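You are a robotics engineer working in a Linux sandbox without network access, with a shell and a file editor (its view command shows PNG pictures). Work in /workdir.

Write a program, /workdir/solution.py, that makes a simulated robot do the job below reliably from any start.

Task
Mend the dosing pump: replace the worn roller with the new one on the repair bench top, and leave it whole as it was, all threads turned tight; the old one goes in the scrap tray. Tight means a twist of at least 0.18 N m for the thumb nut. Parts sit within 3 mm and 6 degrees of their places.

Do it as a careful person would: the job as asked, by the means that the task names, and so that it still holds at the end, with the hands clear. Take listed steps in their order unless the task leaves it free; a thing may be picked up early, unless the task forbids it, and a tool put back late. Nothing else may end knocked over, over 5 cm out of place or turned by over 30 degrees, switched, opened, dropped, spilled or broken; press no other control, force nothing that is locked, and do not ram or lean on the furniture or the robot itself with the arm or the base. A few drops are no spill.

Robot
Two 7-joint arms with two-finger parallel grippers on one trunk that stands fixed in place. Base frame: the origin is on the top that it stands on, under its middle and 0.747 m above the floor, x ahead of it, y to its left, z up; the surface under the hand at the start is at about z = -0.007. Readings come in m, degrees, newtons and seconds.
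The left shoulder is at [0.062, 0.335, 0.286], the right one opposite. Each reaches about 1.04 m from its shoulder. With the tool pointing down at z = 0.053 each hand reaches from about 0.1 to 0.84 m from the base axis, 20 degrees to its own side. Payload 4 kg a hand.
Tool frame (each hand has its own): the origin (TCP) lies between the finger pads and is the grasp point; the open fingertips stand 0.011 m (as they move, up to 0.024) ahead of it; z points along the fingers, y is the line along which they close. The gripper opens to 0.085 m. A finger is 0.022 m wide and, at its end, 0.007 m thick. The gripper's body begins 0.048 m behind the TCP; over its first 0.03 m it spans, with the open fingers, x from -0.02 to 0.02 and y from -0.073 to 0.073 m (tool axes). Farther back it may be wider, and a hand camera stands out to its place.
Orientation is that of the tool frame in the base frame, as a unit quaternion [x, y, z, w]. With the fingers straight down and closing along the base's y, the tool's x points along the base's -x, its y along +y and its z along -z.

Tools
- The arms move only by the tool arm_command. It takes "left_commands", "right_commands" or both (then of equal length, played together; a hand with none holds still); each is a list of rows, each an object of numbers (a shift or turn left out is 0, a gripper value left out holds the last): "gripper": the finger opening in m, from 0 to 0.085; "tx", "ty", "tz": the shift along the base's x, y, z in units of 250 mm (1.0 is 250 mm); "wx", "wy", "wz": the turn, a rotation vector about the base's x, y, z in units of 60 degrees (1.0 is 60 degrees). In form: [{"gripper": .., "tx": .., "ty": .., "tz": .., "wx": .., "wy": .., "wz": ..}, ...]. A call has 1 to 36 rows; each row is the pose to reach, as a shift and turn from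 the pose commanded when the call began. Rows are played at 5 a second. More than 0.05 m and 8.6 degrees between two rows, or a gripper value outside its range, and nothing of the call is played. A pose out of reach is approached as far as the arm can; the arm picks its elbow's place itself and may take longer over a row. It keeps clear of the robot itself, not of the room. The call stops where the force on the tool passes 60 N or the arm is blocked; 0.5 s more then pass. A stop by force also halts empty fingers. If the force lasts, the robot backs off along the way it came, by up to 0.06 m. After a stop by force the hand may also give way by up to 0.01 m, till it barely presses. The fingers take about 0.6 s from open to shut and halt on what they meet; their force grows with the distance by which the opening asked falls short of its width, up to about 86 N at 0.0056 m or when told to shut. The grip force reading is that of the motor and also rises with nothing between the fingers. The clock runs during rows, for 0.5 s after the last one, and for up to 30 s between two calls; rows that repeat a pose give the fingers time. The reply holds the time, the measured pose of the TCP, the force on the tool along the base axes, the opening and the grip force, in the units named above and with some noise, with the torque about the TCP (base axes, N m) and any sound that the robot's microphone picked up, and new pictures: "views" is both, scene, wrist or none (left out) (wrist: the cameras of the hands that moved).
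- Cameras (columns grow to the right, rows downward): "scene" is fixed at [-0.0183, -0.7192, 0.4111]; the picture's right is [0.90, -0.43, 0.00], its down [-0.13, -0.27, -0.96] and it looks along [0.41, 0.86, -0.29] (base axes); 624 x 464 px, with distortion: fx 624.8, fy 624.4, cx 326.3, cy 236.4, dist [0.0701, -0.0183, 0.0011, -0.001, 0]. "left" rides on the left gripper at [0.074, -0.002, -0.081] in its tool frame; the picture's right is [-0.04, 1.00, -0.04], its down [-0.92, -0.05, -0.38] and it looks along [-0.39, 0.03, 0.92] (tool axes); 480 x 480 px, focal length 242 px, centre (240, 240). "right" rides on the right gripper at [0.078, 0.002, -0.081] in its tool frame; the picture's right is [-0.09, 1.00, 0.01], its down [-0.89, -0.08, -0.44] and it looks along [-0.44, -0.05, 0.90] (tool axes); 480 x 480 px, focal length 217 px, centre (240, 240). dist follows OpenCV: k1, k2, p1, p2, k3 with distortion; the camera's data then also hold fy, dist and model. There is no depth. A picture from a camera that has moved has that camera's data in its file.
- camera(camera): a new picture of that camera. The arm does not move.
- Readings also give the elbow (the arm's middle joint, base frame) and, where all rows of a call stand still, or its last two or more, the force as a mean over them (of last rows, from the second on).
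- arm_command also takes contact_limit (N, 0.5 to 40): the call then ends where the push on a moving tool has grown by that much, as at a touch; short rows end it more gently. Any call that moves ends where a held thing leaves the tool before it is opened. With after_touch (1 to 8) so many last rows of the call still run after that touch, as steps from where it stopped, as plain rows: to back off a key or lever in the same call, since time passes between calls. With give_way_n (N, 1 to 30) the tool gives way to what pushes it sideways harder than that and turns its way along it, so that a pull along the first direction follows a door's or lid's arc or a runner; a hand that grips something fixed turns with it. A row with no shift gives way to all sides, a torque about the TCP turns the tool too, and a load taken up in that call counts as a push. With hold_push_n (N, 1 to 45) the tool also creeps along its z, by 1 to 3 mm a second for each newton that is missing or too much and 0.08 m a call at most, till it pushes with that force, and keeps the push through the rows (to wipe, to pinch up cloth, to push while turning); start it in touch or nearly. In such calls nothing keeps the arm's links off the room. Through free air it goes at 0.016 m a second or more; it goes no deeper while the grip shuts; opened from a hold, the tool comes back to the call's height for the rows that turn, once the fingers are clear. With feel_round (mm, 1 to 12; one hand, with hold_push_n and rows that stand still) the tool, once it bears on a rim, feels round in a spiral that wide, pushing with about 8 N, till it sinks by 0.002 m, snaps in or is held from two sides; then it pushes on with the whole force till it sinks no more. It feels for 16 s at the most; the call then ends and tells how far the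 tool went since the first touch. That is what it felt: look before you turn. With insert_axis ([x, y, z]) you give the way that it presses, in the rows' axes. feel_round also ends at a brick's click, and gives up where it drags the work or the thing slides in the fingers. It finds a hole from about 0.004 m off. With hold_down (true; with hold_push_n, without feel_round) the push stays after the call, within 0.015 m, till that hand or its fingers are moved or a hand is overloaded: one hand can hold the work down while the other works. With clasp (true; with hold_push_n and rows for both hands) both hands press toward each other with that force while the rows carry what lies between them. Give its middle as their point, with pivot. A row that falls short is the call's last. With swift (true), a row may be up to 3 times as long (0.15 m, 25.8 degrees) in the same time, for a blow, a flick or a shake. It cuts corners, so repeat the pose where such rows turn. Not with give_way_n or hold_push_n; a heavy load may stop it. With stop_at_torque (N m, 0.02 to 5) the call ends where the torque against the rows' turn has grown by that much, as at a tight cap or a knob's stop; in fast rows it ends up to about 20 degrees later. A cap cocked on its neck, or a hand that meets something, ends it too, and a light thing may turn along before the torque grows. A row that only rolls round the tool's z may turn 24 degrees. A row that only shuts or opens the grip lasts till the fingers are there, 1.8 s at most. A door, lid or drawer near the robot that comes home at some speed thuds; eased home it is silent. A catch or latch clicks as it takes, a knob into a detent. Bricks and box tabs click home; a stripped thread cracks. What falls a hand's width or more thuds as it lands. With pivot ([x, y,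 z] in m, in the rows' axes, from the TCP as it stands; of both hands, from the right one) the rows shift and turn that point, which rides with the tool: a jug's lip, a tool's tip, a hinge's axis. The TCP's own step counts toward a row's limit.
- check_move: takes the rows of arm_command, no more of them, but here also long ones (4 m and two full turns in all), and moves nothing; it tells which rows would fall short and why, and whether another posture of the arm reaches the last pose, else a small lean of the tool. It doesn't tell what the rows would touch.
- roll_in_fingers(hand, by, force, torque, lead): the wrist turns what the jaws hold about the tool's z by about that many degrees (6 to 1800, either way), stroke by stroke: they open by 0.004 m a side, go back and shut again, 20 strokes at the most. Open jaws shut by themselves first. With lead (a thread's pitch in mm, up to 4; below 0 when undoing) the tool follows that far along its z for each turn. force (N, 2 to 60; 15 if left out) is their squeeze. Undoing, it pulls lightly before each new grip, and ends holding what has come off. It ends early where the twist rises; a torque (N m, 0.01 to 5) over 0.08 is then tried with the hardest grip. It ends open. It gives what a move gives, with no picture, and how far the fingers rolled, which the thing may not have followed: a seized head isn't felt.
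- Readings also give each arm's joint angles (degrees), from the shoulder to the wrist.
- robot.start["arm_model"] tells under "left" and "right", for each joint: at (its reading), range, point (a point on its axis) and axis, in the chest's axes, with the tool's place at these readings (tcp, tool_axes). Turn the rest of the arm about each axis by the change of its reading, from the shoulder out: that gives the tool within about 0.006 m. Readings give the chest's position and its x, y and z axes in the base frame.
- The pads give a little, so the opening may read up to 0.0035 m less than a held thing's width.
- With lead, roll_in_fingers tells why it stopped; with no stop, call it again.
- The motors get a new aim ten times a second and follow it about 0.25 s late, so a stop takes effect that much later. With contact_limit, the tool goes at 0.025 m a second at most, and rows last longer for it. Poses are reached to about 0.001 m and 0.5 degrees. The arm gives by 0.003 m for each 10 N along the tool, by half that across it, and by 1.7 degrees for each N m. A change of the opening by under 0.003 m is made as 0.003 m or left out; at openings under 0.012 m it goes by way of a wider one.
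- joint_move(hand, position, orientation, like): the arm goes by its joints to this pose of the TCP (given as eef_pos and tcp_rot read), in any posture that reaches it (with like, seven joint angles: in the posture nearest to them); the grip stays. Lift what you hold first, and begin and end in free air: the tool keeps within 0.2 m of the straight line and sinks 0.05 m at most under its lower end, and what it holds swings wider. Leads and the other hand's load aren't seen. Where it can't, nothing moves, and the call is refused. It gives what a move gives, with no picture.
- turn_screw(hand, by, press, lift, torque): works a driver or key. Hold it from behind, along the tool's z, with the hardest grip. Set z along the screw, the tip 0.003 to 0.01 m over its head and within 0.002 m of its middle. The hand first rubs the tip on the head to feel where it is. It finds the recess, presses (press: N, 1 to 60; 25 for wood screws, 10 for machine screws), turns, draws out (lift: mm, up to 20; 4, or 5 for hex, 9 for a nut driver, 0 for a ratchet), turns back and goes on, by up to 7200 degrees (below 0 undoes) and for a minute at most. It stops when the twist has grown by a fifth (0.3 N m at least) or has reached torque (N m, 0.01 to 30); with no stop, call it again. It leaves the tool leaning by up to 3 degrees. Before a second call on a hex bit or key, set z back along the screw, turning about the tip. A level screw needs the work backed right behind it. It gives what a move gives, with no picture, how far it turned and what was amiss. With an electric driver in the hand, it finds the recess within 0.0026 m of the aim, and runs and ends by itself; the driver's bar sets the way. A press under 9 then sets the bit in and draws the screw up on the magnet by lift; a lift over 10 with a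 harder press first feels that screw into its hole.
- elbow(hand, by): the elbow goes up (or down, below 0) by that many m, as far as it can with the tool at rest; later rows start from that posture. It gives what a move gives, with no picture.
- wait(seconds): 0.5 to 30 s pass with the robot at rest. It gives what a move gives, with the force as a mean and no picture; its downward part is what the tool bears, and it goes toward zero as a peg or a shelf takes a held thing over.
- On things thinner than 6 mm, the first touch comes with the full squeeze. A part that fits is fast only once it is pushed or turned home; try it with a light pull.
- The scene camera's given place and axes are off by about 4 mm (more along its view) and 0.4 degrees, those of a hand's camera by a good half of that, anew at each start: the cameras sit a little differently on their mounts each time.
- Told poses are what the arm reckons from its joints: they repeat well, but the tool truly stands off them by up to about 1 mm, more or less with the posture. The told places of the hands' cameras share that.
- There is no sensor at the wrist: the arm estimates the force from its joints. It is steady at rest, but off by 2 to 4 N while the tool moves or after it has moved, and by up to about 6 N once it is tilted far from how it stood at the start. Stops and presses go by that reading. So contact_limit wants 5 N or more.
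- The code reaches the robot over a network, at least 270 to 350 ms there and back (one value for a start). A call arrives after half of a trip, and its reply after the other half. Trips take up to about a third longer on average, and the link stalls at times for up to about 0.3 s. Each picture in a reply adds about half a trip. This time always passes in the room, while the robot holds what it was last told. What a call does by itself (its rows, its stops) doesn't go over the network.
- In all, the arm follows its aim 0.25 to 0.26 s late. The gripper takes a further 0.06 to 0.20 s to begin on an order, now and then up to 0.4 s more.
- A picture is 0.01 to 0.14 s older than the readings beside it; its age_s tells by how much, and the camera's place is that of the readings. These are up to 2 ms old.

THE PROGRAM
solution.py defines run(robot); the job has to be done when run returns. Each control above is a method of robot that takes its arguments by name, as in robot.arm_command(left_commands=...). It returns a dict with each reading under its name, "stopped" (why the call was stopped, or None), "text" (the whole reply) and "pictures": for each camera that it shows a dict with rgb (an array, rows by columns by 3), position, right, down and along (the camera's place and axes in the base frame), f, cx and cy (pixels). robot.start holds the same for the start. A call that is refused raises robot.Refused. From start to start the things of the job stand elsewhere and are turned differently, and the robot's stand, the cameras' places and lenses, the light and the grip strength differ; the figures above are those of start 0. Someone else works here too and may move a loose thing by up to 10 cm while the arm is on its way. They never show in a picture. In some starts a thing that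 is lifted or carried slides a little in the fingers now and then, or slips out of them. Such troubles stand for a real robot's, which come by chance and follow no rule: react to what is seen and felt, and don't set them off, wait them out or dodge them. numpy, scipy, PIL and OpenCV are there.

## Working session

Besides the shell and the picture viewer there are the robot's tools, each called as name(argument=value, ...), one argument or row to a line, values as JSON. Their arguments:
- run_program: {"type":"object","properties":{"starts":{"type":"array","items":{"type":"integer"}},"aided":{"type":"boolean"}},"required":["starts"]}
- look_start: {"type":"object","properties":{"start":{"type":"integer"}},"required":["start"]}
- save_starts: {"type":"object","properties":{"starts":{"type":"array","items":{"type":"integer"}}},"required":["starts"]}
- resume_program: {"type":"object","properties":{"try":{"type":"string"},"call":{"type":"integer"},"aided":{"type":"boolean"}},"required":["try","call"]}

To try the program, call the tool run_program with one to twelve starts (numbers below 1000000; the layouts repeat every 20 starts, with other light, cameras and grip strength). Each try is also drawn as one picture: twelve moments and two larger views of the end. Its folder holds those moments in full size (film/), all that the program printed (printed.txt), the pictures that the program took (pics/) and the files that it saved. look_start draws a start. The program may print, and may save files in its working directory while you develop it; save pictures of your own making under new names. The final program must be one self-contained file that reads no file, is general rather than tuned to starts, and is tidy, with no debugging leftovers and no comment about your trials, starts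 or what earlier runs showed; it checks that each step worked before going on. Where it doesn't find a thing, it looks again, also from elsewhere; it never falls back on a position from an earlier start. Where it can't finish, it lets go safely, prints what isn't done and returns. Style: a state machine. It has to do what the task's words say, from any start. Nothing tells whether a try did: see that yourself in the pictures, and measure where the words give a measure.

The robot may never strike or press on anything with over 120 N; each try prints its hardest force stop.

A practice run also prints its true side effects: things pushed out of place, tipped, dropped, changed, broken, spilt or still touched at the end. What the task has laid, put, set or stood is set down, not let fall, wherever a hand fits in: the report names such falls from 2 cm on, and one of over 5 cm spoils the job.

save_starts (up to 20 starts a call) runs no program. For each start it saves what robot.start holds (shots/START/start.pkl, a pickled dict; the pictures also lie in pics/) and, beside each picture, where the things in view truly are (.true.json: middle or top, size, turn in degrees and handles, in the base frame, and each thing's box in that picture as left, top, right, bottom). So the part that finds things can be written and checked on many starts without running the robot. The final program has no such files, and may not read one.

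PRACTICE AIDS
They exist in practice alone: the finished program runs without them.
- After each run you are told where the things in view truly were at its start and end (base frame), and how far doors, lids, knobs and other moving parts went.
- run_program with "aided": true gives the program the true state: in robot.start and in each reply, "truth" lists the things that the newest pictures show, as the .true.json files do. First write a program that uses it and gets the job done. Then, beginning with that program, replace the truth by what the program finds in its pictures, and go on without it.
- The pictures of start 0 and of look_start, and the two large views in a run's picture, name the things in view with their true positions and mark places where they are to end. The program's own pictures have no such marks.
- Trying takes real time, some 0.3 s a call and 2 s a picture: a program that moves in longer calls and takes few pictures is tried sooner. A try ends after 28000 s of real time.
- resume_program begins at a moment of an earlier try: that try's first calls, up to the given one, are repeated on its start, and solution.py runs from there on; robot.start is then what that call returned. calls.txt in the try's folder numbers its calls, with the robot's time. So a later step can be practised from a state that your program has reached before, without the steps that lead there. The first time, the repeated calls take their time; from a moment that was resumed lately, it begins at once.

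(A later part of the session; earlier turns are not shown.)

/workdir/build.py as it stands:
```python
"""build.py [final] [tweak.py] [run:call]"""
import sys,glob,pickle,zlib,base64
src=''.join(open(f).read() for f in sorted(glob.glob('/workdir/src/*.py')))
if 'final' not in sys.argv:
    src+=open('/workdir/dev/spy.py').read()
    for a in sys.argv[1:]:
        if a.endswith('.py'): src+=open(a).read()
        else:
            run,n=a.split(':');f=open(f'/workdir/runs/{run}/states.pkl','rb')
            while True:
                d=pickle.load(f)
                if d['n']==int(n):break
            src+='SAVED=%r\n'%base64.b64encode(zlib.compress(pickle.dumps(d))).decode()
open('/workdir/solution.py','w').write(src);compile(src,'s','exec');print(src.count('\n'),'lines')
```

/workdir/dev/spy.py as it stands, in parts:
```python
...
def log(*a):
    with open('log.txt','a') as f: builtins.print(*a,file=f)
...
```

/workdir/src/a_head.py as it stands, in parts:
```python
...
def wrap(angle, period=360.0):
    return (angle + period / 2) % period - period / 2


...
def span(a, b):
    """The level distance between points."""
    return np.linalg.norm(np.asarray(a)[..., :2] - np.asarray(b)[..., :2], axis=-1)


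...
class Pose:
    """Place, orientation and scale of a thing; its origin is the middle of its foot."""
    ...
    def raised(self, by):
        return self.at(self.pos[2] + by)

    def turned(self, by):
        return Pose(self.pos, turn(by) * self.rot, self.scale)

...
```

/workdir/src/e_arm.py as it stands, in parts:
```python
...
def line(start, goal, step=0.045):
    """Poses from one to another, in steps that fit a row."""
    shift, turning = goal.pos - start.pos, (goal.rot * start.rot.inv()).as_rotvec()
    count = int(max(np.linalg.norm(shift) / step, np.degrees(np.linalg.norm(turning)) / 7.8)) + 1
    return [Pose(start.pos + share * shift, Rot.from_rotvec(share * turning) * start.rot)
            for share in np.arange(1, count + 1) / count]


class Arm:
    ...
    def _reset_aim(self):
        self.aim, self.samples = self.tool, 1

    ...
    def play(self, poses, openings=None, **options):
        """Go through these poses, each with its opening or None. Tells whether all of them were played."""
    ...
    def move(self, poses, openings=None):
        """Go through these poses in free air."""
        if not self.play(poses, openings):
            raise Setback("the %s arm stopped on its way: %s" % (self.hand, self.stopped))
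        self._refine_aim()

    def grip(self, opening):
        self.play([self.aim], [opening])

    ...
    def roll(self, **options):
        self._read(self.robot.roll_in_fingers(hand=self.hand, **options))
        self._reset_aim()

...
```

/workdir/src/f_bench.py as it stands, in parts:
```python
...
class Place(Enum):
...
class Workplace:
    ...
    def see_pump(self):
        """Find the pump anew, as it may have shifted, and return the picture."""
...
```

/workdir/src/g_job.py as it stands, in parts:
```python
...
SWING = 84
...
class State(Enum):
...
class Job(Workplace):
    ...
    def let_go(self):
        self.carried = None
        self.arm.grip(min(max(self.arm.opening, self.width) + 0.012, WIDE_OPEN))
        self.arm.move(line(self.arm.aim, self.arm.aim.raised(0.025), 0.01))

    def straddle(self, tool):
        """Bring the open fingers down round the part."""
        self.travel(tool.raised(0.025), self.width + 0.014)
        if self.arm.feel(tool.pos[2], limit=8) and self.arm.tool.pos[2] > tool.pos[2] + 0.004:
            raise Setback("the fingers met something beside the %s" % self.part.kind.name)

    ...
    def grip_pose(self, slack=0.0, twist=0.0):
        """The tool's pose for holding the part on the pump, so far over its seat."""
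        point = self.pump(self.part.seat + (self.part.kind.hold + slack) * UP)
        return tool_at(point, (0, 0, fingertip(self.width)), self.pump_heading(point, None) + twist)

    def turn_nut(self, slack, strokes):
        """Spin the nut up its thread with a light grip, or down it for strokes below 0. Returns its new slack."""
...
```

View /workdir/pics/m.png

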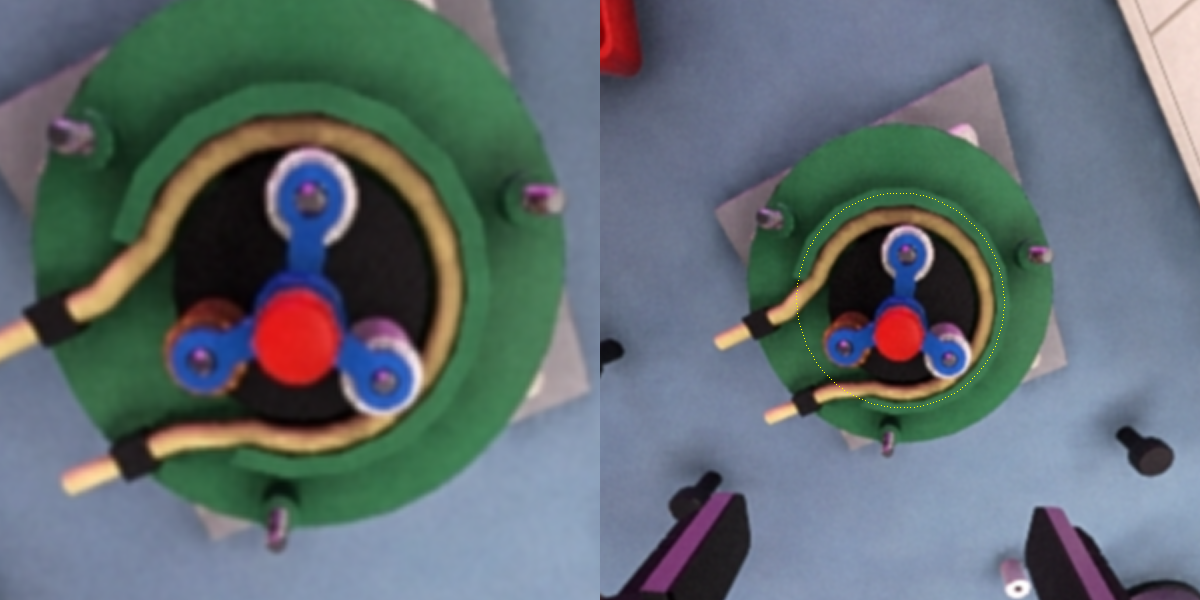

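```bash
cd /workdir && awk '/^  (268|269|270|271|310|311|32[4-9]|33[0-3]|359|360|37[3-9]) /' runs/017_start44/log.txt | cut -c1-260; grep -n "^311\|^ *311\|^ *322" -A1 runs/017_start44/calls.txt | cut -c1-300 | head; ls runs/017_start44
```

```text
  268 turn_nut<screw_on 36 t853 [282.5 -42.2 138.2] h137.2 p0 w34.7 g0 F[-4 0 1] T0.15 q8,37,-64,115,42,55,43 e-18 
  269 turn_nut<screw_on 36 t865 [282.9 -41.9 136.9] h137.0 p0 w34.7 g0 F[-2 0 1] T0.10 q9,37,-64,115,42,54,43 e-17 
  270 turn_nut<screw_on 36 t877 [282.6 -42.3 136.2] h136.9 p-0 w34.7 g0 F[-1 0 -1] T0.11 q9,37,-64,115,42,54,42 e-17 
  271 screw_on 1 t878 [282.4 -42.0 136.4] h136.8 p-0 w34.7 g0 F[-1 1 -1] T0.11 q9,37,-64,115,42,54,42 e-17 
  310 screw_on 1 t1042 [272.0 -159.2 136.3] h123.9 p0 w34.7 g0 F[-1 -0 -0] T0.28 q19,13,-23,131,8,37,76 e-3 
  311 roll<screw_on 0 t1077 [266.3 -161.0 135.7] h-85.4 p-0 w38.7 g0 F[-3 0 -1] T0.28 q77,13,45,134,-15,38,-106 e6 the twist at the wrist rose to the torque asked for fingers rolled: 432.0 strokes: 4
  324 tighten 1 t1101 [272.0 -159.9 135.7] h39.7 p0 w34.4 g0 F[-2 -0 -0] T0.02 q54,12,18,132,-6,37,8 e2 
  325 grip<squeeze<tighten 1 t1102 [271.3 -159.2 135.9] h39.8 p0 w26.9 g37 F[-4 1 -0] T0.18 q54,12,18,132,-6,37,8 e2 
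  326 tighten 7 t1104 [271.5 -159.4 135.8] h36.5 p0 w26.9 g36 F[-3 0 4] T0.83 q54,12,18,132,-6,37,5 e2 
  327 tighten 3 t1106 [271.3 -159.4 135.2] h35.7 p0 w35.2 g0 F[-2 -1 0] T0.42 q54,12,18,132,-6,37,5 e2 
  328 grip<let_go<tighten 1 t1108 [271.3 -159.4 135.2] h35.7 p0 w47.2 g0 F[-2 -1 0] T0.41 q54,12,18,132,-6,37,5 e2 
  329 let_go<tighten 3 t1109 [271.7 -159.3 160.1] h35.9 p0 w47.2 g0 F[-3 -2 -2] T0.15 q55,8,19,130,-4,42,2 e2 
  330 travel<look 3 t1111 [277.6 -134.7 189.5] h43.1 p-0 w85.1 g0 F[-3 1 -1] T0.10 q56,7,16,124,-3,50,5 e1 
  331 PIC right
  332 travel<look 9 t1114 [335.6 63.2 128.7] h55.3 p-0 w85.1 g0 F[-2 1 -0] T0.18 q61,34,10,95,-7,52,7 e2 
  333 PIC right
  359 screw_on 1 t1224 [374.9 -117.2 136.0] h118.9 p0 w34.4 g0 F[-1 2 -0] T0.10 q11,27,-31,113,19,46,66 e-8 
  360 roll<screw_on 0 t1257 [374.5 -118.0 135.5] h-76.5 p-0 w38.7 g0 F[-2 0 -0] T0.10 q63,26,39,115,-23,47,-87 e9 the twist at the wrist rose to the torque asked for fingers rolled: 426.0 strokes: 4
  373 tighten 1 t1280 [375.5 -116.8 135.3] h35.0 p-0 w35.2 g0 F[-3 0 0] T0.12 q41,23,9,114,-5,44,7 e2 
  374 grip<squeeze<tighten 1 t1281 [375.5 -116.8 135.4] h35.0 p-0 w26.9 g37 F[-3 1 0] T0.36 q41,23,9,114,-5,44,7 e2 
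  375 tighten 7 t1283 [375.6 -116.8 135.3] h30.9 p-0 w26.9 g36 F[-1 2 -1] T0.42 q42,23,10,114,-6,44,3 e2 
  376 tighten 3 t1285 [375.6 -116.8 135.2] h30.7 p-0 w35.2 g0 F[-2 3 -1] T0.09 q41,23,10,114,-6,44,3 e2 
  377 grip<let_go<tighten 1 t1286 [375.6 -116.8 135.2] h30.7 p-0 w47.2 g0 F[-2 3 -1] T0.10 q42,23,10,114,-6,44,3 e2 
  378 let_go<tighten 3 t1287 [375.6 -116.8 160.5] h30.7 p0 w47.2 g0 F[-2 2 -2] T0.23 q42,20,10,112,-5,48,2 e2 
  379 travel<look 6 t1290 [274.3 -139.2 188.9] h42.9 p0 w85.1 g0 F[-3 3 -2] T0.16 q46,7,6,124,-1,49,3 e0 
311:311 1076.6 s roll_in_fingers
312-312 1081.0 s arm_command
--
322:322 1098.0 s arm_command
323-323 1100.0 s arm_command
calls.txt
film
film.png
log.txt
pics
printed.txt
solution.py
states.pkl
views.pkl
```

```bash
cd /workdir && grep "# NEXT_STEP" runs/017_start44/log.txt | tail -5; cat > dev/x1.py <<'EOF'
def tweak(job,spy):
    job.part,job.goal=job.steps[0];nut=job.part;nut.place=Place.LOOSE;arm=job.arm;arm._reset_aim()
    def ty():
        arm.robot.camera(camera=arm.hand)
        T=min([t for t in spy.truth if t['name']=='thumb nut'],key=lambda t:span(t['centre'],arm.tool.pos));P=[t for t in spy.truth if t['name']=='pump body']
        return T['yaw'],T['foot_top_z'],P and P[0]['yaw']
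    def samp(n=5):
        R=[spy.r.wait(seconds=0.5) for _ in range(n)]
        return 'lag %s T %s'%(' '.join('%.2f'%wrap(Pose((0,0,0),Rot.from_quat(r[arm.hand+'_tcp_rot'])).yaw-arm.aim.yaw) for r in R[-2:]),' '.join('%.2f'%r[arm.hand+'_torque'][2] for r in R))
    def survey():
        c=arm.aim
        arm.roll(by=900,lead=1,torque=0.25)
        log('>>',ty())
        arm.move(line(arm.aim,c.raised(-0.0012)))
        log('>>',spy.r.wait(seconds=0.5)['text'])
        log('>> free',samp())
        arm.grip(job.width-0.006);log('>> grip',samp(),ty())
        for k in range(1,31):
            arm.play([arm.aim.turned(-1)]*2);log('>>',k,samp(),ty() if k%3==0 else '',arm.heard)
        arm.grip(job.width+0.008);log('>> open',samp(),ty())
        arm.grip(job.width-0.006);log('>> grip',samp(),ty())
        for k in range(1,25):
            arm.play([arm.aim.turned(1)]*2);log('>>',-k,samp(),ty() if k%3==0 else '',arm.heard)
        arm.grip(job.width+0.008);log('>> open',samp(),ty())
        return State.END
    job.survey=survey
EOF
grep -B2 -A0 "SEEK thumb" runs/017_start44/log.txt | grep NEXT
```

```text
# NEXT_STEP shaft cap call 232 real 932
# NEXT_STEP cover call 245 real 956
# NEXT_STEP thumb nut call 284 real 1179
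# NEXT_STEP thumb nut call 331 real 1443
# NEXT_STEP thumb nut call 380 real 1731
# NEXT_STEP cover call 245 real 956
# NEXT_STEP thumb nut call 284 real 1179
# NEXT_STEP thumb nut call 331 real 1443
```

```bash
cd /workdir && cat > dev/x1.py <<'EOF'
def tweak(job,spy):
    def next_step():
        nut=job.part=job.nuts[0];arm=job.arm
        def ty():
            arm.robot.camera(camera=arm.hand)
            T=min([t for t in spy.truth if t['name']=='thumb nut'],key=lambda t:span(t['centre'],arm.tool.pos));P=[t for t in spy.truth if t['name']=='pump body']
            return T['yaw'],T['foot_top_z'][1],P and P[0]['yaw']
        def samp(n=5):
            R=[spy.r.wait(seconds=0.5) for _ in range(n)]
            return 'lag %s T %s'%(' '.join('%.2f'%wrap(Pose((0,0,0),Rot.from_quat(r[arm.hand+'_tcp_rot'])).yaw-arm.aim.yaw) for r in R[-2:]),' '.join('%.2f'%r[arm.hand+'_torque'][2] for r in R))
        def sweep(n,d):
            log('>> free',samp())
            arm.grip(job.width-0.006);log('>> grip',samp(),ty())
            for k in range(1,n+1):
                arm.play([arm.aim.turned(d)]*2);log('>>',k*d,samp(),ty() if k%3==0 else '',arm.heard)
            arm.grip(job.width+0.008);log('>> open',samp(),ty())
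        job.straddle(job.grip_pose(nut.slack))
        log('>>',spy.r.wait(seconds=0.5)['text'])
        log('>>',[t for t in spy.truth if t['name']=='thumb nut'][0])
        sweep(12,1)
        arm.move(line(arm.aim,job.grip_pose(nut.slack,-SWING)))
        nut.slack=job.turn_nut(nut.slack,2)
        arm.move(line(arm.aim,job.grip_pose(nut.slack,SWING)))
        arm.roll(by=900,lead=1,torque=0.25)
        log('>>',ty())
        arm.move(line(arm.aim,job.grip_pose()))
        sweep(21,-1)
        sweep(18,1)
        return State.END
    job.next_step=next_step
EOF
python3 build.py dev/x1.py
```

```text
1575 lines
```

run_program(
  starts=[42,41],
  aided=true,
)

```text
start 42: the program ran to its end; ended at 632 s after 420 calls; force stops 0; side effects: none; picture: runs/018_start42/film.png
truly, at the start (base frame, m): roller middle [0.16, 0.061, 0.008], turned -162.0 degrees; roller middle [0.382, -0.039, 0.078], turned 160.0 degrees; roller middle [0.427, -0.055, 0.078], turned 160.0 degrees; rotor plate middle [0.411, -0.028, 0.1], turned 160.0 degrees; pump cover middle [0.405, -0.046, 0.101], turned 160.0 degrees; shaft cap middle [0.409, -0.034, 0.117], turned 160.0 degrees; thumb nut middle [0.386, -0.098, 0.1], turned 160.0 degrees; thumb nut middle [0.476, -0.022, 0.1], turned 160.0 degrees; thumb nut middle [0.366, 0.018, 0.102], turned -27.0 degrees; worn roller middle [0.418, -0.008, 0.078], turned 160.0 degrees; head scrap top [0.656, -0.007, -0.002], turned -139.0 degrees; leaflet middle [0.406, -0.31, 0.129], turned 176.0 degrees; pump body middle [0.41, -0.033, 0.056], turned 160.0 degrees; scrap tray middle [0.656, -0.007, 0.008], turned -139.0 degrees
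truly, at the end (base frame, m): roller middle [0.16, 0.061, 0.008], turned -162.0 degrees; roller middle [0.382, -0.039, 0.078], turned 160.0 degrees; roller middle [0.426, -0.056, 0.078], turned 160.0 degrees; rotor plate middle [0.411, -0.028, 0.1], turned 160.0 degrees; pump cover middle [0.404, -0.046, 0.101], turned 159.0 degrees; shaft cap middle [0.409, -0.035, 0.117], turned 160.0 degrees; thumb nut middle [0.385, -0.098, 0.1], turned 137.0 degrees; thumb nut middle [0.476, -0.023, 0.1], turned 160.0 degrees; thumb nut middle [0.366, 0.018, 0.102], turned -27.0 degrees; worn roller middle [0.418, -0.009, 0.078], turned 160.0 degrees; head scrap top [0.656, -0.007, -0.002], turned -139.0 degrees; pump body middle [0.409, -0.033, 0.056], turned 160.0 degrees; leaflet middle [0.406, -0.31, 0.129], turned 176.0 degrees; scrap tray middle [0.656, -0.007, 0.008], turned -139.0 degrees; leaflet middle [0.372, -0.64, 0.129], turned 11.0 degrees; brass piston middle [0.158, -0.859, 0.018], turned -3.0 degrees
Not done: the roller is not upright on the bench; the thumb nut is not upright on the bench; the thumb nut is not upright on the bench; the thumb nut

start 41: the program ran to its end; ended at 661 s after 420 calls; force stops 0; side effects: none; picture: runs/018_start41/film.png
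truly, at the start (base frame, m): roller middle [0.299, 0.117, 0.005], turned -136.0 degrees; roller middle [0.531, -0.024, 0.069], turned -169.0 degrees; roller middle [0.574, -0.015, 0.069], turned -169.0 degrees; rotor plate middle [0.549, -0.001, 0.089], turned -169.0 degrees; pump cover middle [0.552, -0.019, 0.091], turned -169.0 degrees; shaft cap middle [0.55, -0.007, 0.105], turned -169.0 degrees; thumb nut middle [0.562, -0.068, 0.09], turned -169.0 degrees; thumb nut middle [0.597, 0.033, 0.09], turned -169.0 degrees; thumb nut middle [0.492, 0.013, 0.09], turned -169.0 degrees; worn roller middle [0.546, 0.018, 0.069], turned -169.0 degrees; head scrap top [0.734, 0.018, -0.004], turned -171.0 degrees; leaflet middle [0.455, -0.305, 0.117], turned 178.0 degrees; pump body middle [0.55, -0.006, 0.05], turned -169.0 degrees; scrap tray middle [0.734, 0.018, 0.007], turned -171.0 degrees
truly, at the end (base frame, m): roller middle [0.299, 0.117, 0.005], turned -136.0 degrees; roller middle [0.531, -0.023, 0.069], turned -169.0 degrees; roller middle [0.574, -0.015, 0.069], turned -169.0 degrees; rotor plate middle [0.549, -0.001, 0.089], turned -169.0 degrees; pump cover middle [0.552, -0.019, 0.091], turned -169.0 degrees; shaft cap middle [0.55, -0.007, 0.105], turned -169.0 degrees; thumb nut middle [0.562, -0.068, 0.09], turned -167.0 degrees; thumb nut middle [0.597, 0.033, 0.09], turned -169.0 degrees; thumb nut middle [0.492, 0.013, 0.09], turned -169.0 degrees; worn roller middle [0.546, 0.018, 0.069], turned -169.0 degrees; head scrap top [0.734, 0.018, -0.004], turned -171.0 degrees; pump body middle [0.55, -0.006, 0.05], turned -169.0 degrees; scrap tray middle [0.734, 0.018, 0.007], turned -171.0 degrees; leaflet middle [0.455, -0.305, 0.117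], turned 178.0 degrees; leaflet middle [0.495, -0.639, 0.117], turned 15.0 degrees
Not done: the roller is not upright on the bench; the thumb nut is not upright on the bench; the thumb nut is not upright on the bench; the thumb nut
```

```bash
cd /workdir && for s in 42 41; do grep -E "^>>|roll<" runs/018_start$s/log.txt | cut -c1-220; done; grep -A22 "^>> time" runs/018_start42/log.txt | head -24 | cut -c1-140
```

```text
>> time_s: 86.3
>> {'name': 'thumb nut', 'centre': [0.386, -0.098, 0.1], 'size': [0.026, 0.026, 0.044], 'yaw': 160.0, 'tilt': 0, 'foot_top_z': [0.078, 0.122]}
>> free lag 0.09 0.09 T 0.20 0.20 0.23 0.22 0.22
>> grip lag 0.09 0.09 T 0.34 0.20 0.18 0.11 0.13 (160.0, 0.122, 160.0)
>> 1 lag -0.14 -0.14 T 0.43 0.41 0.31 0.08 0.28  
>> 2 lag -0.17 -0.17 T -0.04 -0.20 0.07 0.10 0.12  
>> 3 lag -0.24 -0.24 T 0.20 0.14 0.21 0.05 0.06 (163.0, 0.122, 160.0) 
>> 4 lag -0.12 -0.12 T 0.24 -0.02 0.08 0.28 0.19  
>> 5 lag -0.09 -0.24 T 0.22 0.17 0.30 0.12 -0.03  
>> 6 lag -0.12 -0.12 T 0.11 0.01 0.18 0.02 0.11 (166.0, 0.122, 160.0) 
>> 7 lag -0.14 -0.14 T 0.09 0.12 0.09 0.19 0.23  
>> 8 lag -0.11 -0.22 T 0.01 0.03 0.10 0.11 0.05  
>> 9 lag -0.14 -0.14 T 0.11 0.13 0.14 0.13 0.12 (169.0, 0.122, 160.0) 
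>> 10 lag -0.26 -0.26 T 0.10 0.06 0.07 0.11 0.06  
>> 11 lag -0.28 -0.28 T 0.01 0.03 0.03 0.02 0.02  
>> 12 lag 0.06 0.06 T 0.00 0.01 0.04 0.02 0.03 (172.0, 0.122, 160.0) 
>> open lag 0.06 0.06 T 0.02 0.02 0.01 0.03 0.04 (172.0, 0.122, 160.0)
  57 roll<next_step 0 t259 [384.7 -97.4 134.6] h-93.2 p-0 w38.5 g0 F[-0 1 -1] T0.33 q41,42,-21,81,16,60,28 e6 the twist at the wrist rose to the torque asked for fingers rolled: 345.0 strokes: 4
>> (145.0, 0.122, 160.0)
>> free lag -0.10 -0.10 T 0.20 0.21 0.19 0.21 0.21
>> grip lag -0.10 -0.10 T 0.25 0.15 0.19 0.26 0.01 (145.0, 0.122, 159.0)
>> -1 lag -0.13 -0.13 T 0.00 0.01 -0.01 0.33 0.35  
>> -2 lag 0.21 0.21 T 0.36 0.28 0.16 -0.21 0.36  
>> -3 lag 0.18 0.18 T 0.42 0.36 -0.16 0.07 0.39 (142.0, 0.122, 159.0) 
>> -4 lag 0.00 0.00 T 0.11 0.26 -0.15 0.08 -0.12  
>> -5 lag 0.13 0.13 T 0.43 0.44 0.39 0.08 0.44  
>> -6 lag 0.21 0.21 T 0.02 0.17 -0.23 0.16 0.16 (138.0, 0.122, 160.0) 
>> -7 lag 0.13 0.13 T 0.38 -0.05 0.41 0.42 0.15  
>> -8 lag 0.30 0.30 T 0.51 -0.22 -0.04 -0.15 -0.09  
>> -9 lag 0.12 0.12 T 0.44 -0.02 0.20 0.32 0.14 (135.0, 0.122, 160.0) 
>> -10 lag 0.20 0.20 T 0.16 0.17 0.41 0.53 0.06  
>> -11 lag 0.12 0.12 T -0.19 0.08 -0.01 0.14 0.00  
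>> -12 lag 0.14 0.14 T 0.21 0.45 0.24 -0.18 -0.11 (133.0, 0.122, 160.0) 
>> -13 lag 0.21 0.21 T 0.02 -0.08 0.38 0.44 -0.01  
>> -14 lag 0.39 0.39 T 0.14 0.45 0.50 -0.10 0.28  
>> -15 lag 0.15 0.15 T -0.01 0.63 0.59 -0.05 0.63 (131.0, 0.122, 160.0) 
>> -16 lag 0.23 0.23 T 0.57 0.43 -0.12 -0.13 0.06  
>> -17 lag 0.08 0.08 T -0.04 -0.06 0.57 -0.07 0.21  
>> -18 lag 0.25 0.10 T 0.31 0.12 0.51 -0.09 0.15 (129.0, 0.122, 160.0) 
>> -19 lag 0.36 0.27 T 0.50 0.53 0.46 0.24 -0.10  
>> -20 lag 0.12 0.06 T 0.53 0.50 -0.04 0.19 0.47  
>> -21 lag 0.23 0.14 T 0.04 -0.01 0.52 0.33 0.07 (128.0, 0.122, 160.0) 
>> open lag 0.14 0.14 T 0.24 0.20 0.20 0.22 0.23 (128.0, 0.122, 160.0)
>> free lag 0.14 0.14 T 0.21 0.23 0.21 0.21 0.21
>> grip lag -0.02 -0.02 T -0.09 -0.04 0.26 0.51 0.47 (128.0, 0.122, 160.0)
>> 1 lag -0.04 -0.04 T 0.12 -0.07 0.36 0.37 0.27  
>> 2 lag -0.05 -0.05 T 0.39 0.14 0.10 0.47 -0.08  
>> 3 lag -0.06 -0.06 T -0.17 0.42 0.39 0.51 0.04 (130.0, 0.122, 160.0) 
>> 4 lag -0.08 -0.08 T 0.20 -0.08 -0.14 0.18 0.48  
>> 5 lag -0.09 -0.09 T 0.40 0.43 0.43 0.08 0.14  
>> 6 lag 0.15 0.15 T 0.12 0.36 -0.07 -0.14 0.39 (132.0, 0.122, 160.0) 
>> 7 lag 0.23 0.23 T 0.18 0.13 0.13 0.49 0.02  
>> 8 lag -0.20 -0.20 T 0.14 0.38 0.29 -0.09 0.23  
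>> 9 lag 0.04 0.04 T 0.06 0.37 0.40 -0.07 0.38 (133.0, 0.122, 160.0) 
>> 10 lag 0.12 0.12 T 0.38 0.43 0.44 0.47 -0.06  
>> 11 lag 0.04 0.20 T 0.10 0.24 0.02 -0.02 0.02  
>> 12 lag -0.03 0.03 T 0.05 0.03 0.45 -0.06 0.25 (135.0, 0.122, 160.0) 
>> 13 lag 0.11 0.20 T -0.05 -0.02 -0.04 0.55 0.04  
>> 14 lag 0.03 0.03 T -0.05 0.16 0.21 0.53 0.34  
>> 15 lag 0.21 0.21 T 0.13 0.39 0.44 0.24 -0.12 (136.0, 0.122, 160.0) 
>> 16 lag -0.02 -0.02 T -0.14 0.34 -0.10 0.13 0.21  
>> 17 lag 0.16 0.16 T 0.31 0.17 -0.06 0.39 0.21  
>> 18 lag 0.08 0.08 T 0.29 0.22 -0.07 0.41 -0.08 (137.0, 0.122, 160.0) 
>> open lag 0.03 0.03 T 0.13 0.15 0.12 0.15 0.16 (137.0, 0.122, 160.0)
>> time_s: 87.5
>> {'name': 'thumb nut', 'centre': [0.562, -0.068, 0.09], 'size': [0.024, 0.024, 0.041], 'yaw': -169.0, 'tilt': 0, 'foot_top_z': [0.069, 0.11]}
>> free lag -0.08 -0.08 T 0.12 0.12 0.12 0.11 0.12
>> grip lag -0.19 -0.19 T 0.19 0.09 0.07 0.11 0.07 (-169.0, 0.11, -169.0)
>> 1 lag -0.25 -0.25 T -0.06 -0.04 -0.16 -0.18 -0.18  
>> 2 lag -0.12 -0.12 T -0.21 -0.22 -0.12 -0.24 -0.14  
>> 3 lag 0.18 0.07 T -0.03 0.06 0.10 0.11 -0.06 (-166.0, 0.11, -169.0) 
>> 4 lag 0.02 0.02 T 0.13 0.13 -0.01 0.04 0.09  
>> 5 lag 0.21 0.21 T 0.14 0.11 0.07 0.06 0.04  
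>> 6 lag -0.06 -0.06 T -0.10 -0.15 -0.12 -0.21 -0.15 (-162.0, 0.11, -169.0) 
>> 7 lag 0.24 0.24 T 0.02 0.00 0.00 0.01 0.01  
>> 8 lag -0.03 -0.03 T 0.01 -0.05 -0.09 -0.07 0.06  
>> 9 lag -0.09 -0.09 T -0.11 -0.16 -0.14 -0.14 -0.16 (-158.0, 0.11, -169.0) 
>> 10 lag -0.03 -0.03 T -0.01 -0.01 0.00 0.05 0.02  
>> 11 lag 0.16 0.16 T -0.02 -0.01 -0.02 -0.02 -0.01  
>> 12 lag -0.00 -0.11 T 0.11 0.09 0.09 0.11 0.09 (-153.0, 0.11, -169.0) 
>> open lag -0.00 -0.00 T 0.09 0.09 0.08 0.08 0.08 (-153.0, 0.11, -169.0)
  57 roll<next_step 0 t269 [562.1 -67.6 122.6] h-81.6 p0 w35.5 g0 F[0 1 -2] T-0.13 q26,58,-34,53,29,75,29 e8 the twist at the wrist rose to the torque asked for fingers rolled: 360.0 strokes: 4
>> (-178.0, 0.11, -169.0)
>> free lag 0.08 0.08 T -0.10 -0.09 -0.10 -0.10 -0.10
>> grip lag 0.08 0.08 T -0.02 -0.16 -0.18 -0.06 -0.02 (-178.0, 0.11, -169.0)
>> -1 lag 0.10 0.10 T 0.03 -0.10 -0.12 0.01 -0.11  
>> -2 lag 0.23 0.23 T -0.08 0.07 0.04 0.04 -0.07  
>> -3 lag 0.36 0.25 T -0.08 -0.19 -0.06 -0.08 -0.07 (-179.0, 0.11, -169.0) 
>> -4 lag 0.02 0.02 T -0.03 -0.11 0.05 0.02 -0.10  
>> -5 lag 0.15 0.15 T 0.08 0.07 -0.14 -0.08 -0.15  
>> -6 lag 0.17 0.17 T 0.01 -0.05 0.16 0.07 0.12 (-179.0, 0.11, -169.0) 
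>> -7 lag 0.08 0.08 T 0.04 0.04 0.13 0.02 0.15  
>> -8 lag 0.06 0.06 T 0.08 0.17 0.11 0.07 0.00  
>> -9 lag 0.08 0.08 T 0.12 0.12 0.02 0.13 0.14 (-180.0, 0.11, -169.0) 
>> -10 lag 0.06 0.06 T 0.11 -0.09 0.08 -0.04 -0.01  
>> -11 lag 0.03 0.03 T 0.14 0.22 0.06 0.16 0.02  
>> -12 lag 0.06 -0.10 T -0.05 -0.21 -0.05 -0.23 -0.17 (-180.0, 0.11, -169.0) 
>> -13 lag -0.22 -0.22 T -0.14 -0.24 -0.15 -0.16 -0.28  
>> -14 lag 0.01 0.01 T -0.11 -0.09 -0.22 -0.11 -0.25  
>> -15 lag -0.02 -0.02 T 0.01 -0.04 -0.01 -0.03 -0.01 (-180.0, 0.11, -169.0) 
>> -16 lag 0.06 0.06 T 0.03 -0.06 -0.16 -0.07 -0.04  
>> -17 lag 0.03 0.03 T -0.19 -0.19 -0.30 -0.20 -0.27  
>> -18 lag 0.01 0.01 T -0.11 -0.11 -0.08 -0.10 -0.20 (-180.0, 0.11, -169.0) 
>> -19 lag 0.08 0.09 T 0.04 -0.01 0.03 -0.03 -0.08  
>> -20 lag 0.16 0.16 T 0.12 -0.05 0.06 0.10 0.10  
>> -21 lag 0.39 0.24 T 0.06 -0.04 -0.05 -0.02 0.01 (179.0, 0.11, -169.0) 
>> open lag -0.02 -0.02 T -0.09 -0.10 -0.11 -0.10 -0.10 (179.0, 0.11, -169.0)
>> free lag -0.02 -0.02 T -0.11 -0.10 -0.10 -0.11 -0.10
>> grip lag -0.02 -0.02 T -0.02 -0.03 -0.08 -0.18 -0.13 (179.0, 0.11, -169.0)
>> 1 lag 0.16 0.16 T -0.07 0.07 0.10 0.05 0.11  
>> 2 lag 0.09 0.09 T -0.09 -0.10 -0.15 -0.14 -0.13  
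>> 3 lag -0.15 -0.15 T -0.13 -0.20 -0.09 -0.03 -0.15 (180.0, 0.11, -169.0) 
>> 4 lag -0.22 -0.22 T -0.17 -0.11 -0.10 -0.11 -0.03  
>> 5 lag -0.20 -0.20 T 0.12 0.03 0.24 0.07 0.04  
>> 6 lag -0.27 -0.17 T -0.23 -0.05 -0.06 0.00 -0.12 (-179.0, 0.11, -169.0) 
>> 7 lag -0.25 -0.25 T -0.11 -0.26 -0.23 -0.13 -0.12  
>> 8 lag -0.22 -0.22 T -0.19 -0.05 -0.02 -0.19 -0.17  
>> 9 lag -0.20 -0.20 T -0.31 -0.30 -0.30 -0.37 -0.34 (-176.0, 0.11, -169.0) 
>> 10 lag -0.18 -0.33 T -0.26 -0.20 -0.07 -0.23 -0.19  
>> 11 lag -0.05 -0.05 T -0.16 -0.10 -0.11 -0.12 -0.09  
>> 12 lag 0.08 0.08 T -0.02 0.00 -0.18 0.01 -0.15 (-173.0, 0.11, -169.0) 
>> 13 lag 0.06 0.06 T -0.20 -0.23 -0.32 -0.31 -0.28  
>> 14 lag 0.04 0.04 T 0.06 0.09 0.10 0.12 -0.07  
>> 15 lag 0.06 0.06 T 0.14 0.08 0.14 0.19 0.15 (-170.0, 0.11, -169.0) 
>> 16 lag 0.19 0.19 T -0.06 -0.09 -0.08 -0.10 -0.10  
>> 17 lag 0.17 0.17 T -0.12 -0.23 -0.19 -0.06 -0.26  
>> 18 lag 0.15 0.15 T -0.22 -0.15 -0.13 -0.14 -0.24 (-167.0, 0.11, -169.0) 
>> open lag 0.15 0.15 T -0.18 -0.18 -0.18 -0.18 -0.18 (-167.0, 0.11, -169.0)
>> time_s: 86.3
left_eef_pos: [0.3858, -0.097, 0.135]
left_tcp_rot: [0.895, -0.447, -0.001, 0.002]
left_force: [0.2, 0.3, 0.5]
left_mean force: [0.12, 0.38, 0.46]
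left_torque: [-0.22, -0.01, 0.22]
left_gripper_width: 0.0395
left_gripper_force: 0.0
left_joint angles: [45.9, 40.5, -11.4, 81.5, 8.5, 58.8, -5.9]
left_elbow: [0.254, 0.1379, 0.6061]
right_eef_pos: [0.2006, -0.6503, 0.4]
right_tcp_rot: [-0.259, 0.966, 0.001, 0.001]
right_force: [-0.4, -0.6, -0.4]
right_mean force: [-0.33, -0.56, -0.36]
right_torque: [-0.01, -0.1, 0.09]
right_gripper_width: 0.0853
right_gripper_force: 0.1
right_joint angles: [-33.2, 4.8, 37.5, 85.2, -3.1, 91.1, -79.4]
right_elbow: [0.089, -0.3568, 0.705]
chest position: [-0.0, 0.0001, 0.2857]
chest axes: [[1.0, 0.0, 0.0], [0.0, 1.0, 0.0], [0.0, 0.0, 1.0]]
>> {'name': 'thumb nut', 'centre': [0.386, -0.098, 0.1], 'size': [0.026, 0.026, 0.044], 'yaw': 160.0, 'tilt': 0, 'foot_top_z': [0.078, 0.122
>> free lag 0.09 0.09 T 0.20 0.20 0.23 0.22 0.22
```

```bash
cd /workdir && cat > dev/x1.py <<'EOF'
def print(*a): log('!!',*a)
def tweak(job,spy):
    def next_step():
        arm=job.arm
        def ty():
            arm.robot.camera(camera=arm.hand)
            T=min([t for t in spy.truth if t['name']=='thumb nut'],key=lambda t:span(t['centre'],arm.tool.pos));P=[t for t in spy.truth if t['name']=='pump body']
            return 'nut %.0f pump %.0f'%(wrap(T['yaw']-P[0]['yaw']),P[0]['yaw']) if P else T['yaw']
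        def test(tq,step,n):
            y=arm.aim.yaw;o=arm.play([arm.aim.turned(-step*k) for k in range(1,n+1)],stop_at_torque=tq)
            log('>> test',tq,step,'ran out' if o else 'STOP','turned %.1f'%wrap(arm.tool.yaw-y),ty(),arm.heard,arm.stopped[:0])
        for nut,tq in zip(job.nuts,(0.25,0.35,0.25)):
            job.part=nut;job.see_pump()
            job.straddle(job.grip_pose(nut.slack,-SWING));log('>> start',ty())
            arm.grip(0);s=arm.aim;arm.play([s.turned(a) for a in range(3,16,3)]);arm.grip(job.width+0.008)
            arm.move(line(arm.aim,job.grip_pose(nut.slack,-SWING)))
            nut.slack=job.turn_nut(nut.slack,1)
            arm.move(line(arm.aim,job.grip_pose(nut.slack,SWING)))
            if nut is job.nuts[2]:
                arm.grip(0);log('>> loose',ty())
                for t in (0.1,0.15,0.2,0.3):test(t,2,10)
                for t in (0.15,0.15,0.15,0.2,0.2,0.3,0.3,0.4,0.5):test(t,2,20)
            else:
                arm.roll(by=900,lead=1,torque=tq)
                log('>> roll',tq,ty())
                arm.move(line(arm.aim,job.grip_pose()));arm.grip(0)
                test(0.3,2,10);test(0.3,2,10)
            arm.grip(job.width+0.008);job.let_go()
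        return State.END
    job.next_step=next_step
EOF
python3 build.py dev/x1.py
```

```text
1575 lines
```

run_program(
  starts=[43,41],
  aided=true,
)

```text
start 43: the program ran to its end; ended at 1125 s after 473 calls; force stops 0; side effects: none; picture: runs/019_start43/film.png
truly, at the start (base frame, m): roller middle [0.446, -0.209, 0.003], turned -161.0 degrees; roller middle [0.319, -0.119, 0.069], turned -78.0 degrees; roller middle [0.309, -0.075, 0.069], turned -78.0 degrees; rotor plate middle [0.295, -0.101, 0.09], turned -78.0 degrees; pump cover middle [0.313, -0.097, 0.092], turned -78.0 degrees; shaft cap middle [0.301, -0.1, 0.107], turned -78.0 degrees; thumb nut middle [0.364, -0.086, 0.091], turned -78.0 degrees; thumb nut middle [0.258, -0.052, 0.092], turned -62.0 degrees; thumb nut middle [0.282, -0.161, 0.091], turned -78.0 degrees; worn roller middle [0.276, -0.105, 0.069], turned -78.0 degrees; head scrap top [0.363, 0.187, -0.006], turned -110.0 degrees; leaflet middle [0.599, -0.005, 0.13], turned -81.0 degrees; scrap tray middle [0.363, 0.187, 0.005], turned -110.0 degrees; pump body middle [0.3, -0.1, 0.049], turned -78.0 degrees
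truly, at the end (base frame, m): roller middle [0.446, -0.209, 0.003], turned -161.0 degrees; roller middle [0.315, -0.131, 0.069], turned -89.0 degrees; roller middle [0.314, -0.086, 0.069], turned -90.0 degrees; rotor plate middle [0.295, -0.109, 0.09], turned -89.0 degrees; pump cover middle [0.313, -0.108, 0.092], turned -89.0 degrees; shaft cap middle [0.301, -0.109, 0.107], turned -89.0 degrees; thumb nut middle [0.365, -0.108, 0.091], turned -134.0 degrees; thumb nut middle [0.268, -0.054, 0.091], turned -150.0 degrees; thumb nut middle [0.269, -0.165, 0.091], turned -115.0 degrees; worn roller middle [0.275, -0.109, 0.069], turned -89.0 degrees; head scrap top [0.363, 0.187, -0.006], turned -110.0 degrees; pump body middle [0.299, -0.109, 0.049], turned -89.0 degrees; scrap tray middle [0.363, 0.187, 0.005], turned -110.0 degrees; leaflet middle [0.599, -0.005, 0.13], turned -81.0 degrees

start 41: the program ran to its end; ended at 282 s after 117 calls; force stops 0; side effects: none; picture: runs/019_start41/film.png
truly, at the start (base frame, m): roller middle [0.299, 0.117, 0.005], turned -136.0 degrees; roller middle [0.531, -0.024, 0.069], turned -169.0 degrees; roller middle [0.574, -0.015, 0.069], turned -169.0 degrees; rotor plate middle [0.549, -0.001, 0.089], turned -169.0 degrees; pump cover middle [0.552, -0.019, 0.091], turned -169.0 degrees; shaft cap middle [0.55, -0.007, 0.105], turned -169.0 degrees; thumb nut middle [0.562, -0.068, 0.09], turned -169.0 degrees; thumb nut middle [0.597, 0.033, 0.09], turned -169.0 degrees; thumb nut middle [0.492, 0.013, 0.09], turned -169.0 degrees; worn roller middle [0.546, 0.018, 0.069], turned -169.0 degrees; head scrap top [0.734, 0.018, -0.004], turned -171.0 degrees; leaflet middle [0.455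, -0.305, 0.117], turned 178.0 degrees; pump body middle [0.55, -0.006, 0.05], turned -169.0 degrees; scrap tray middle [0.734, 0.018, 0.007], turned -171.0 degrees
truly, at the end (base frame, m): roller middle [0.299, 0.117, 0.005], turned -136.0 degrees; roller middle [0.531, -0.024, 0.069], turned -169.0 degrees; roller middle [0.574, -0.016, 0.069], turned -169.0 degrees; rotor plate middle [0.549, -0.001, 0.089], turned -169.0 degrees; pump cover middle [0.552, -0.019, 0.091], turned -169.0 degrees; shaft cap middle [0.55, -0.007, 0.105], turned -169.0 degrees; thumb nut middle [0.561, -0.068, 0.09], turned 172.0 degrees; thumb nut middle [0.597, 0.033, 0.09], turned 160.0 degrees; thumb nut middle [0.492, 0.013, 0.09], turned 165.0 degrees; worn roller middle [0.545, 0.017, 0.069], turned -169.0 degrees; head scrap top [0.734, 0.018, -0.004], turned -171.0 degrees; pump body middle [0.55, -0.006, 0.05], turned -169.0 degrees; scrap tray middle [0.734, 0.018, 0.007], turned -171.0 degrees; leaflet middle [0.455, -0.305, 0.117], turned 178.0 degrees; leaflet middle [0.495, -0.639, 0.117], turned 15.0 degrees
```

```bash
cd /workdir && for s in 43 41; do grep -E "^>>|roll<|^!!" runs/019_start$s/log.txt | cut -c1-60; grep "grip<next" runs/019_start$s/log.txt | head -1; done; grep "stopped in" runs/019_start41/log.txt | head -1
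```

```text
>> start nut 0 pump -78
  43 roll<next_step 0 t124 [363.7 -87.9 124.7] h-15.1 p0 w34
>> roll 0.25 nut -14 pump -79
>> test 0.3 2 STOP turned -1.3 nut -15 pump -79  
>> test 0.3 2 STOP turned -0.5 nut -15 pump -79  
>> start nut 0 pump -79
  65 roll<next_step 0 t179 [281.6 -162.8 124.8] h-26.1 p0 w3
>> roll 0.35 nut -24 pump -79
>> test 0.3 2 STOP turned -1.6 nut -25 pump -79  
>> test 0.3 2 STOP turned -11.5 nut -37 pump -79  
>> start nut 16 pump -79
>> loose nut -161 pump -79
>> test 0.1 2 STOP turned -7.5 nut -168 pump -79  
>> test 0.15 2 STOP turned -2.6 nut -171 pump -79  
>> test 0.2 2 STOP turned -17.4 nut 172 pump -79  
>> test 0.3 2 ran out turned -20.0 nut 152 pump -79  
>> test 0.15 2 ran out turned -39.7 nut 112 pump -79  
>> test 0.15 2 ran out turned -40.0 nut 72 pump -79  
>> test 0.15 2 ran out turned -39.8 nut 32 pump -79  
>> test 0.2 2 ran out turned -40.1 nut -8 pump -79  
>> test 0.2 2 ran out turned -39.8 nut -48 pump -79  
>> test 0.3 2 ran out turned -40.1 nut -88 pump -79  
>> test 0.3 2 STOP turned -34.2 nut -122 pump -79  
>> test 0.4 2 STOP turned 0.0 nut -122 pump -79  
>> test 0.5 2 STOP turned 0.0 nut -122 pump -79  
!! NEXT_STEP: the right arm stopped on its way: out of reach
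>> start nut -15 pump -79
  132 roll<next_step 0 t339 [364.0 -90.6 126.1] h0.1 p-0 w36
>> roll 0.25 nut -15 pump -79
>> test 0.3 2 STOP turned -11.8 nut -26 pump -79  
>> test 0.3 2 ran out turned -18.8 nut -44 pump -79  
>> start nut -37 pump -79
  154 roll<next_step 0 t397 [280.7 -164.6 124.4] h11.1 p-0 w
>> roll 0.35 nut -26 pump -79
>> test 0.3 2 STOP turned -1.2 nut -26 pump -80  
>> test 0.3 2 STOP turned -0.5 nut -26 pump -80  
>> start nut -85 pump -80
>> loose nut 98 pump -80
>> test 0.1 2 STOP turned -18.5 nut 79 pump -80  
>> test 0.15 2 ran out turned -19.5 nut 60 pump -80  
>> test 0.2 2 STOP turned -3.2 nut 56 pump -80  
>> test 0.3 2 ran out turned -20.1 nut 36 pump -80  
>> test 0.15 2 ran out turned -40.1 nut -4 pump -80  
>> test 0.15 2 ran out turned -40.0 nut -44 pump -80  
>> test 0.15 2 ran out turned -40.1 nut -84 pump -80  
>> test 0.2 2 ran out turned -40.2 nut -124 pump -80  
>> test 0.2 2 ran out turned -40.2 nut -164 pump -80  
>> test 0.3 2 ran out turned -40.0 nut 156 pump -80  
>> test 0.3 2 STOP turned -20.1 nut 136 pump -80  
>> test 0.4 2 STOP turned 0.0 nut 135 pump -79  
>> test 0.5 2 STOP turned 0.0 nut 135 pump -79  
!! NEXT_STEP: the right arm stopped on its way: out of reach
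>> start nut -44 pump -79
  221 roll<next_step 0 t555 [364.6 -97.2 126.9] h28.4 p-0 w3
>> roll 0.25 nut -32 pump -81
>> test 0.3 2 STOP turned -10.9 nut -41 pump -80  
>> test 0.3 2 STOP turned -0.2 nut -41 pump -80  
>> start nut -27 pump -80
  243 roll<next_step 0 t610 [281.2 -166.3 125.0] h-1.3 p0 w3
>> roll 0.35 nut -27 pump -80
>> test 0.3 2 STOP turned -15.5 nut -40 pump -81  
>> test 0.3 2 STOP turned -0.5 nut -41 pump -81  
>> start nut 160 pump -81
>> loose nut -17 pump -81
>> test 0.1 2 ran out turned -20.0 nut -37 pump -81  
>> test 0.15 2 ran out turned -19.9 nut -57 pump -81  
>> test 0.2 2 ran out turned -19.9 nut -77 pump -81  
>> test 0.3 2 ran out turned -20.0 nut -97 pump -81  
>> test 0.15 2 STOP turned -17.3 nut -114 pump -81  
>> test 0.15 2 ran out turned -40.0 nut -154 pump -81  
>> test 0.15 2 STOP turned -32.7 nut 173 pump -81  
>> test 0.2 2 ran out turned -40.4 nut 133 pump -81  
>> test 0.2 2 ran out turned -39.9 nut 93 pump -81  
>> test 0.3 2 ran out turned -40.2 nut 53 pump -81  
>> test 0.3 2 STOP turned -32.7 nut 20 pump -81  
>> test 0.4 2 STOP turned 0.0 nut 20 pump -81  
>> test 0.5 2 STOP turned 0.0 nut 20 pump -81  
!! NEXT_STEP: the right arm stopped on its way: out of reach
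>> start nut -41 pump -80
  310 roll<next_step 0 t768 [365.3 -97.0 126.2] h24.8 p1 w34
>> roll 0.25 nut -15 pump -81
>> test 0.3 2 STOP turned -1.5 nut -16 pump -81  
>> test 0.3 2 STOP turned -2.0 nut -18 pump -81  
>> start nut -41 pump -81
  332 roll<next_step 0 t822 [280.2 -168.3 126.4] h12.1 p-0 w
>> roll 0.35 nut -29 pump -81
>> test 0.3 2 STOP turned -10.0 nut -38 pump -81  
>> test 0.3 2 STOP turned -1.2 nut -39 pump -81  
>> start nut 53 pump -81
>> loose nut -124 pump -81
>> test 0.1 2 STOP turned -18.5 nut -143 pump -81  
>> test 0.15 2 ran out turned -19.7 nut -162 pump -81  
>> test 0.2 2 ran out turned -19.7 nut 178 pump -81  
>> test 0.3 2 ran out turned -20.0 nut 157 pump -81  
>> test 0.15 2 ran out turned -39.6 nut 118 pump -81  
>> test 0.15 2 ran out turned -39.7 nut 77 pump -81  
>> test 0.15 2 ran out turned -39.8 nut 37 pump -81  
>> test 0.2 2 ran out turned -39.7 nut -3 pump -81  
>> test 0.2 2 STOP turned -1.9 nut -5 pump -81  
>> test 0.3 2 STOP turned -27.5 nut -32 pump -82  
>> test 0.3 2 STOP turned -0.3 nut -33 pump -82  
>> test 0.4 2 STOP turned -27.4 nut -57 pump -84  
>> test 0.5 2 STOP turned -25.2 nut -77 pump -86  
!! NEXT_STEP: the right arm stopped on its way: out of reach
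>> start nut -18 pump -88
  399 roll<next_step 0 t984 [364.9 -107.6 127.3] h-17.2 p0 w
>> roll 0.25 nut -33 pump -90
>> test 0.3 2 STOP turned -12.2 nut -45 pump -89  
>> test 0.3 2 STOP turned -0.4 nut -45 pump -89  
>> start nut -39 pump -89
  421 roll<next_step 0 t1041 [270.7 -164.3 126.0] h14.4 p0 w
>> roll 0.35 nut -25 pump -89
>> test 0.3 2 STOP turned -1.6 nut -26 pump -89  
>> test 0.3 2 STOP turned -0.5 nut -26 pump -89  
>> start nut -77 pump -89
>> loose nut 99 pump -89
>> test 0.1 2 STOP turned -1.6 nut 98 pump -89  
>> test 0.15 2 ran out turned -20.0 nut 78 pump -89  
>> test 0.2 2 ran out turned -19.7 nut 58 pump -89  
>> test 0.3 2 ran out turned -20.0 nut 38 pump -89  
>> test 0.15 2 ran out turned -40.1 nut -2 pump -89  
>> test 0.15 2 STOP turned -5.8 nut -8 pump -89  
>> test 0.15 2 STOP turned -1.6 nut -9 pump -89  
>> test 0.2 2 STOP turned -1.2 nut -11 pump -89  
>> test 0.2 2 STOP turned -32.9 nut -42 pump -89  
>> test 0.3 2 STOP turned -0.2 nut -42 pump -89  
>> test 0.3 2 STOP turned -0.3 nut -42 pump -89  
>> test 0.4 2 STOP turned -1.3 nut -44 pump -89  
>> test 0.5 2 STOP turned -19.2 nut -61 pump -89  
!! Not done: the roller is not upright on the bench; the thu
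  37 grip<next_step 1 t91 [364.4 -87.1 125.1] h-44.5 p-0 w24.3 g94 F[-1 0 5] T0.03 q73,31,49,114,-31,49,-51 e12 
>> start nut 0 pump -169
  43 roll<next_step 0 t126 [561.7 -67.5 122.8] h-94.2 p0 w35
>> roll 0.25 nut -16 pump -169
>> test 0.3 2 STOP turned -3.4 nut -18 pump -169  
>> test 0.3 2 STOP turned -0.7 nut -19 pump -169  
>> start nut 0 pump -169
  65 roll<next_step 0 t185 [492.3 13.9 122.0] h-97.7 p-0 w35
>> roll 0.35 nut -23 pump -169
>> test 0.3 2 STOP turned -14.0 nut -25 pump -169  
>> test 0.3 2 STOP turned -0.6 nut -26 pump -169  
>> start nut 0 pump -169
>> loose nut -177 pump -169
>> test 0.1 2 STOP turned -4.6 nut 178 pump -169  
>> test 0.15 2 ran out turned -20.0 nut 158 pump -169  
>> test 0.2 2 STOP turned -7.1 nut 151 pump -169  
>> test 0.3 2 ran out turned -19.8 nut 131 pump -169  
>> test 0.15 2 STOP turned -4.7 nut 127 pump -169  
>> test 0.15 2 ran out turned -39.9 nut 87 pump -169  
>> test 0.15 2 ran out turned -40.1 nut 47 pump -169  
>> test 0.2 2 ran out turned -40.0 nut 7 pump -169  
>> test 0.2 2 STOP turned -7.2 nut 0 pump -169  
>> test 0.3 2 STOP turned -4.6 nut -5 pump -169  
>> test 0.3 2 STOP turned -1.6 nut -6 pump -169  
>> test 0.4 2 STOP turned -16.2 nut -17 pump -169  
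>> test 0.5 2 ran out turned -39.2 nut -31 pump -169  
!! Not done: the roller is not upright on the bench; the thu
  37 grip<next_step 1 t92 [562.1 -67.3 122.3] h-122.9 p0 w24.2 g41 F[-0 0 0] T-0.16 q26,58,-32,53,28,75,70 e8 
  47 test<next_step 10 t132 [562.0 -67.6 122.2] h-42.1 p0 w23.8 g40 F[-2 1 -0] T-0.45 q25,59,-36,53,31,76,-12 e9 stopped in row 3 (left hand): the torque grew by the amount asked; the commanded pose is now the measured one
```

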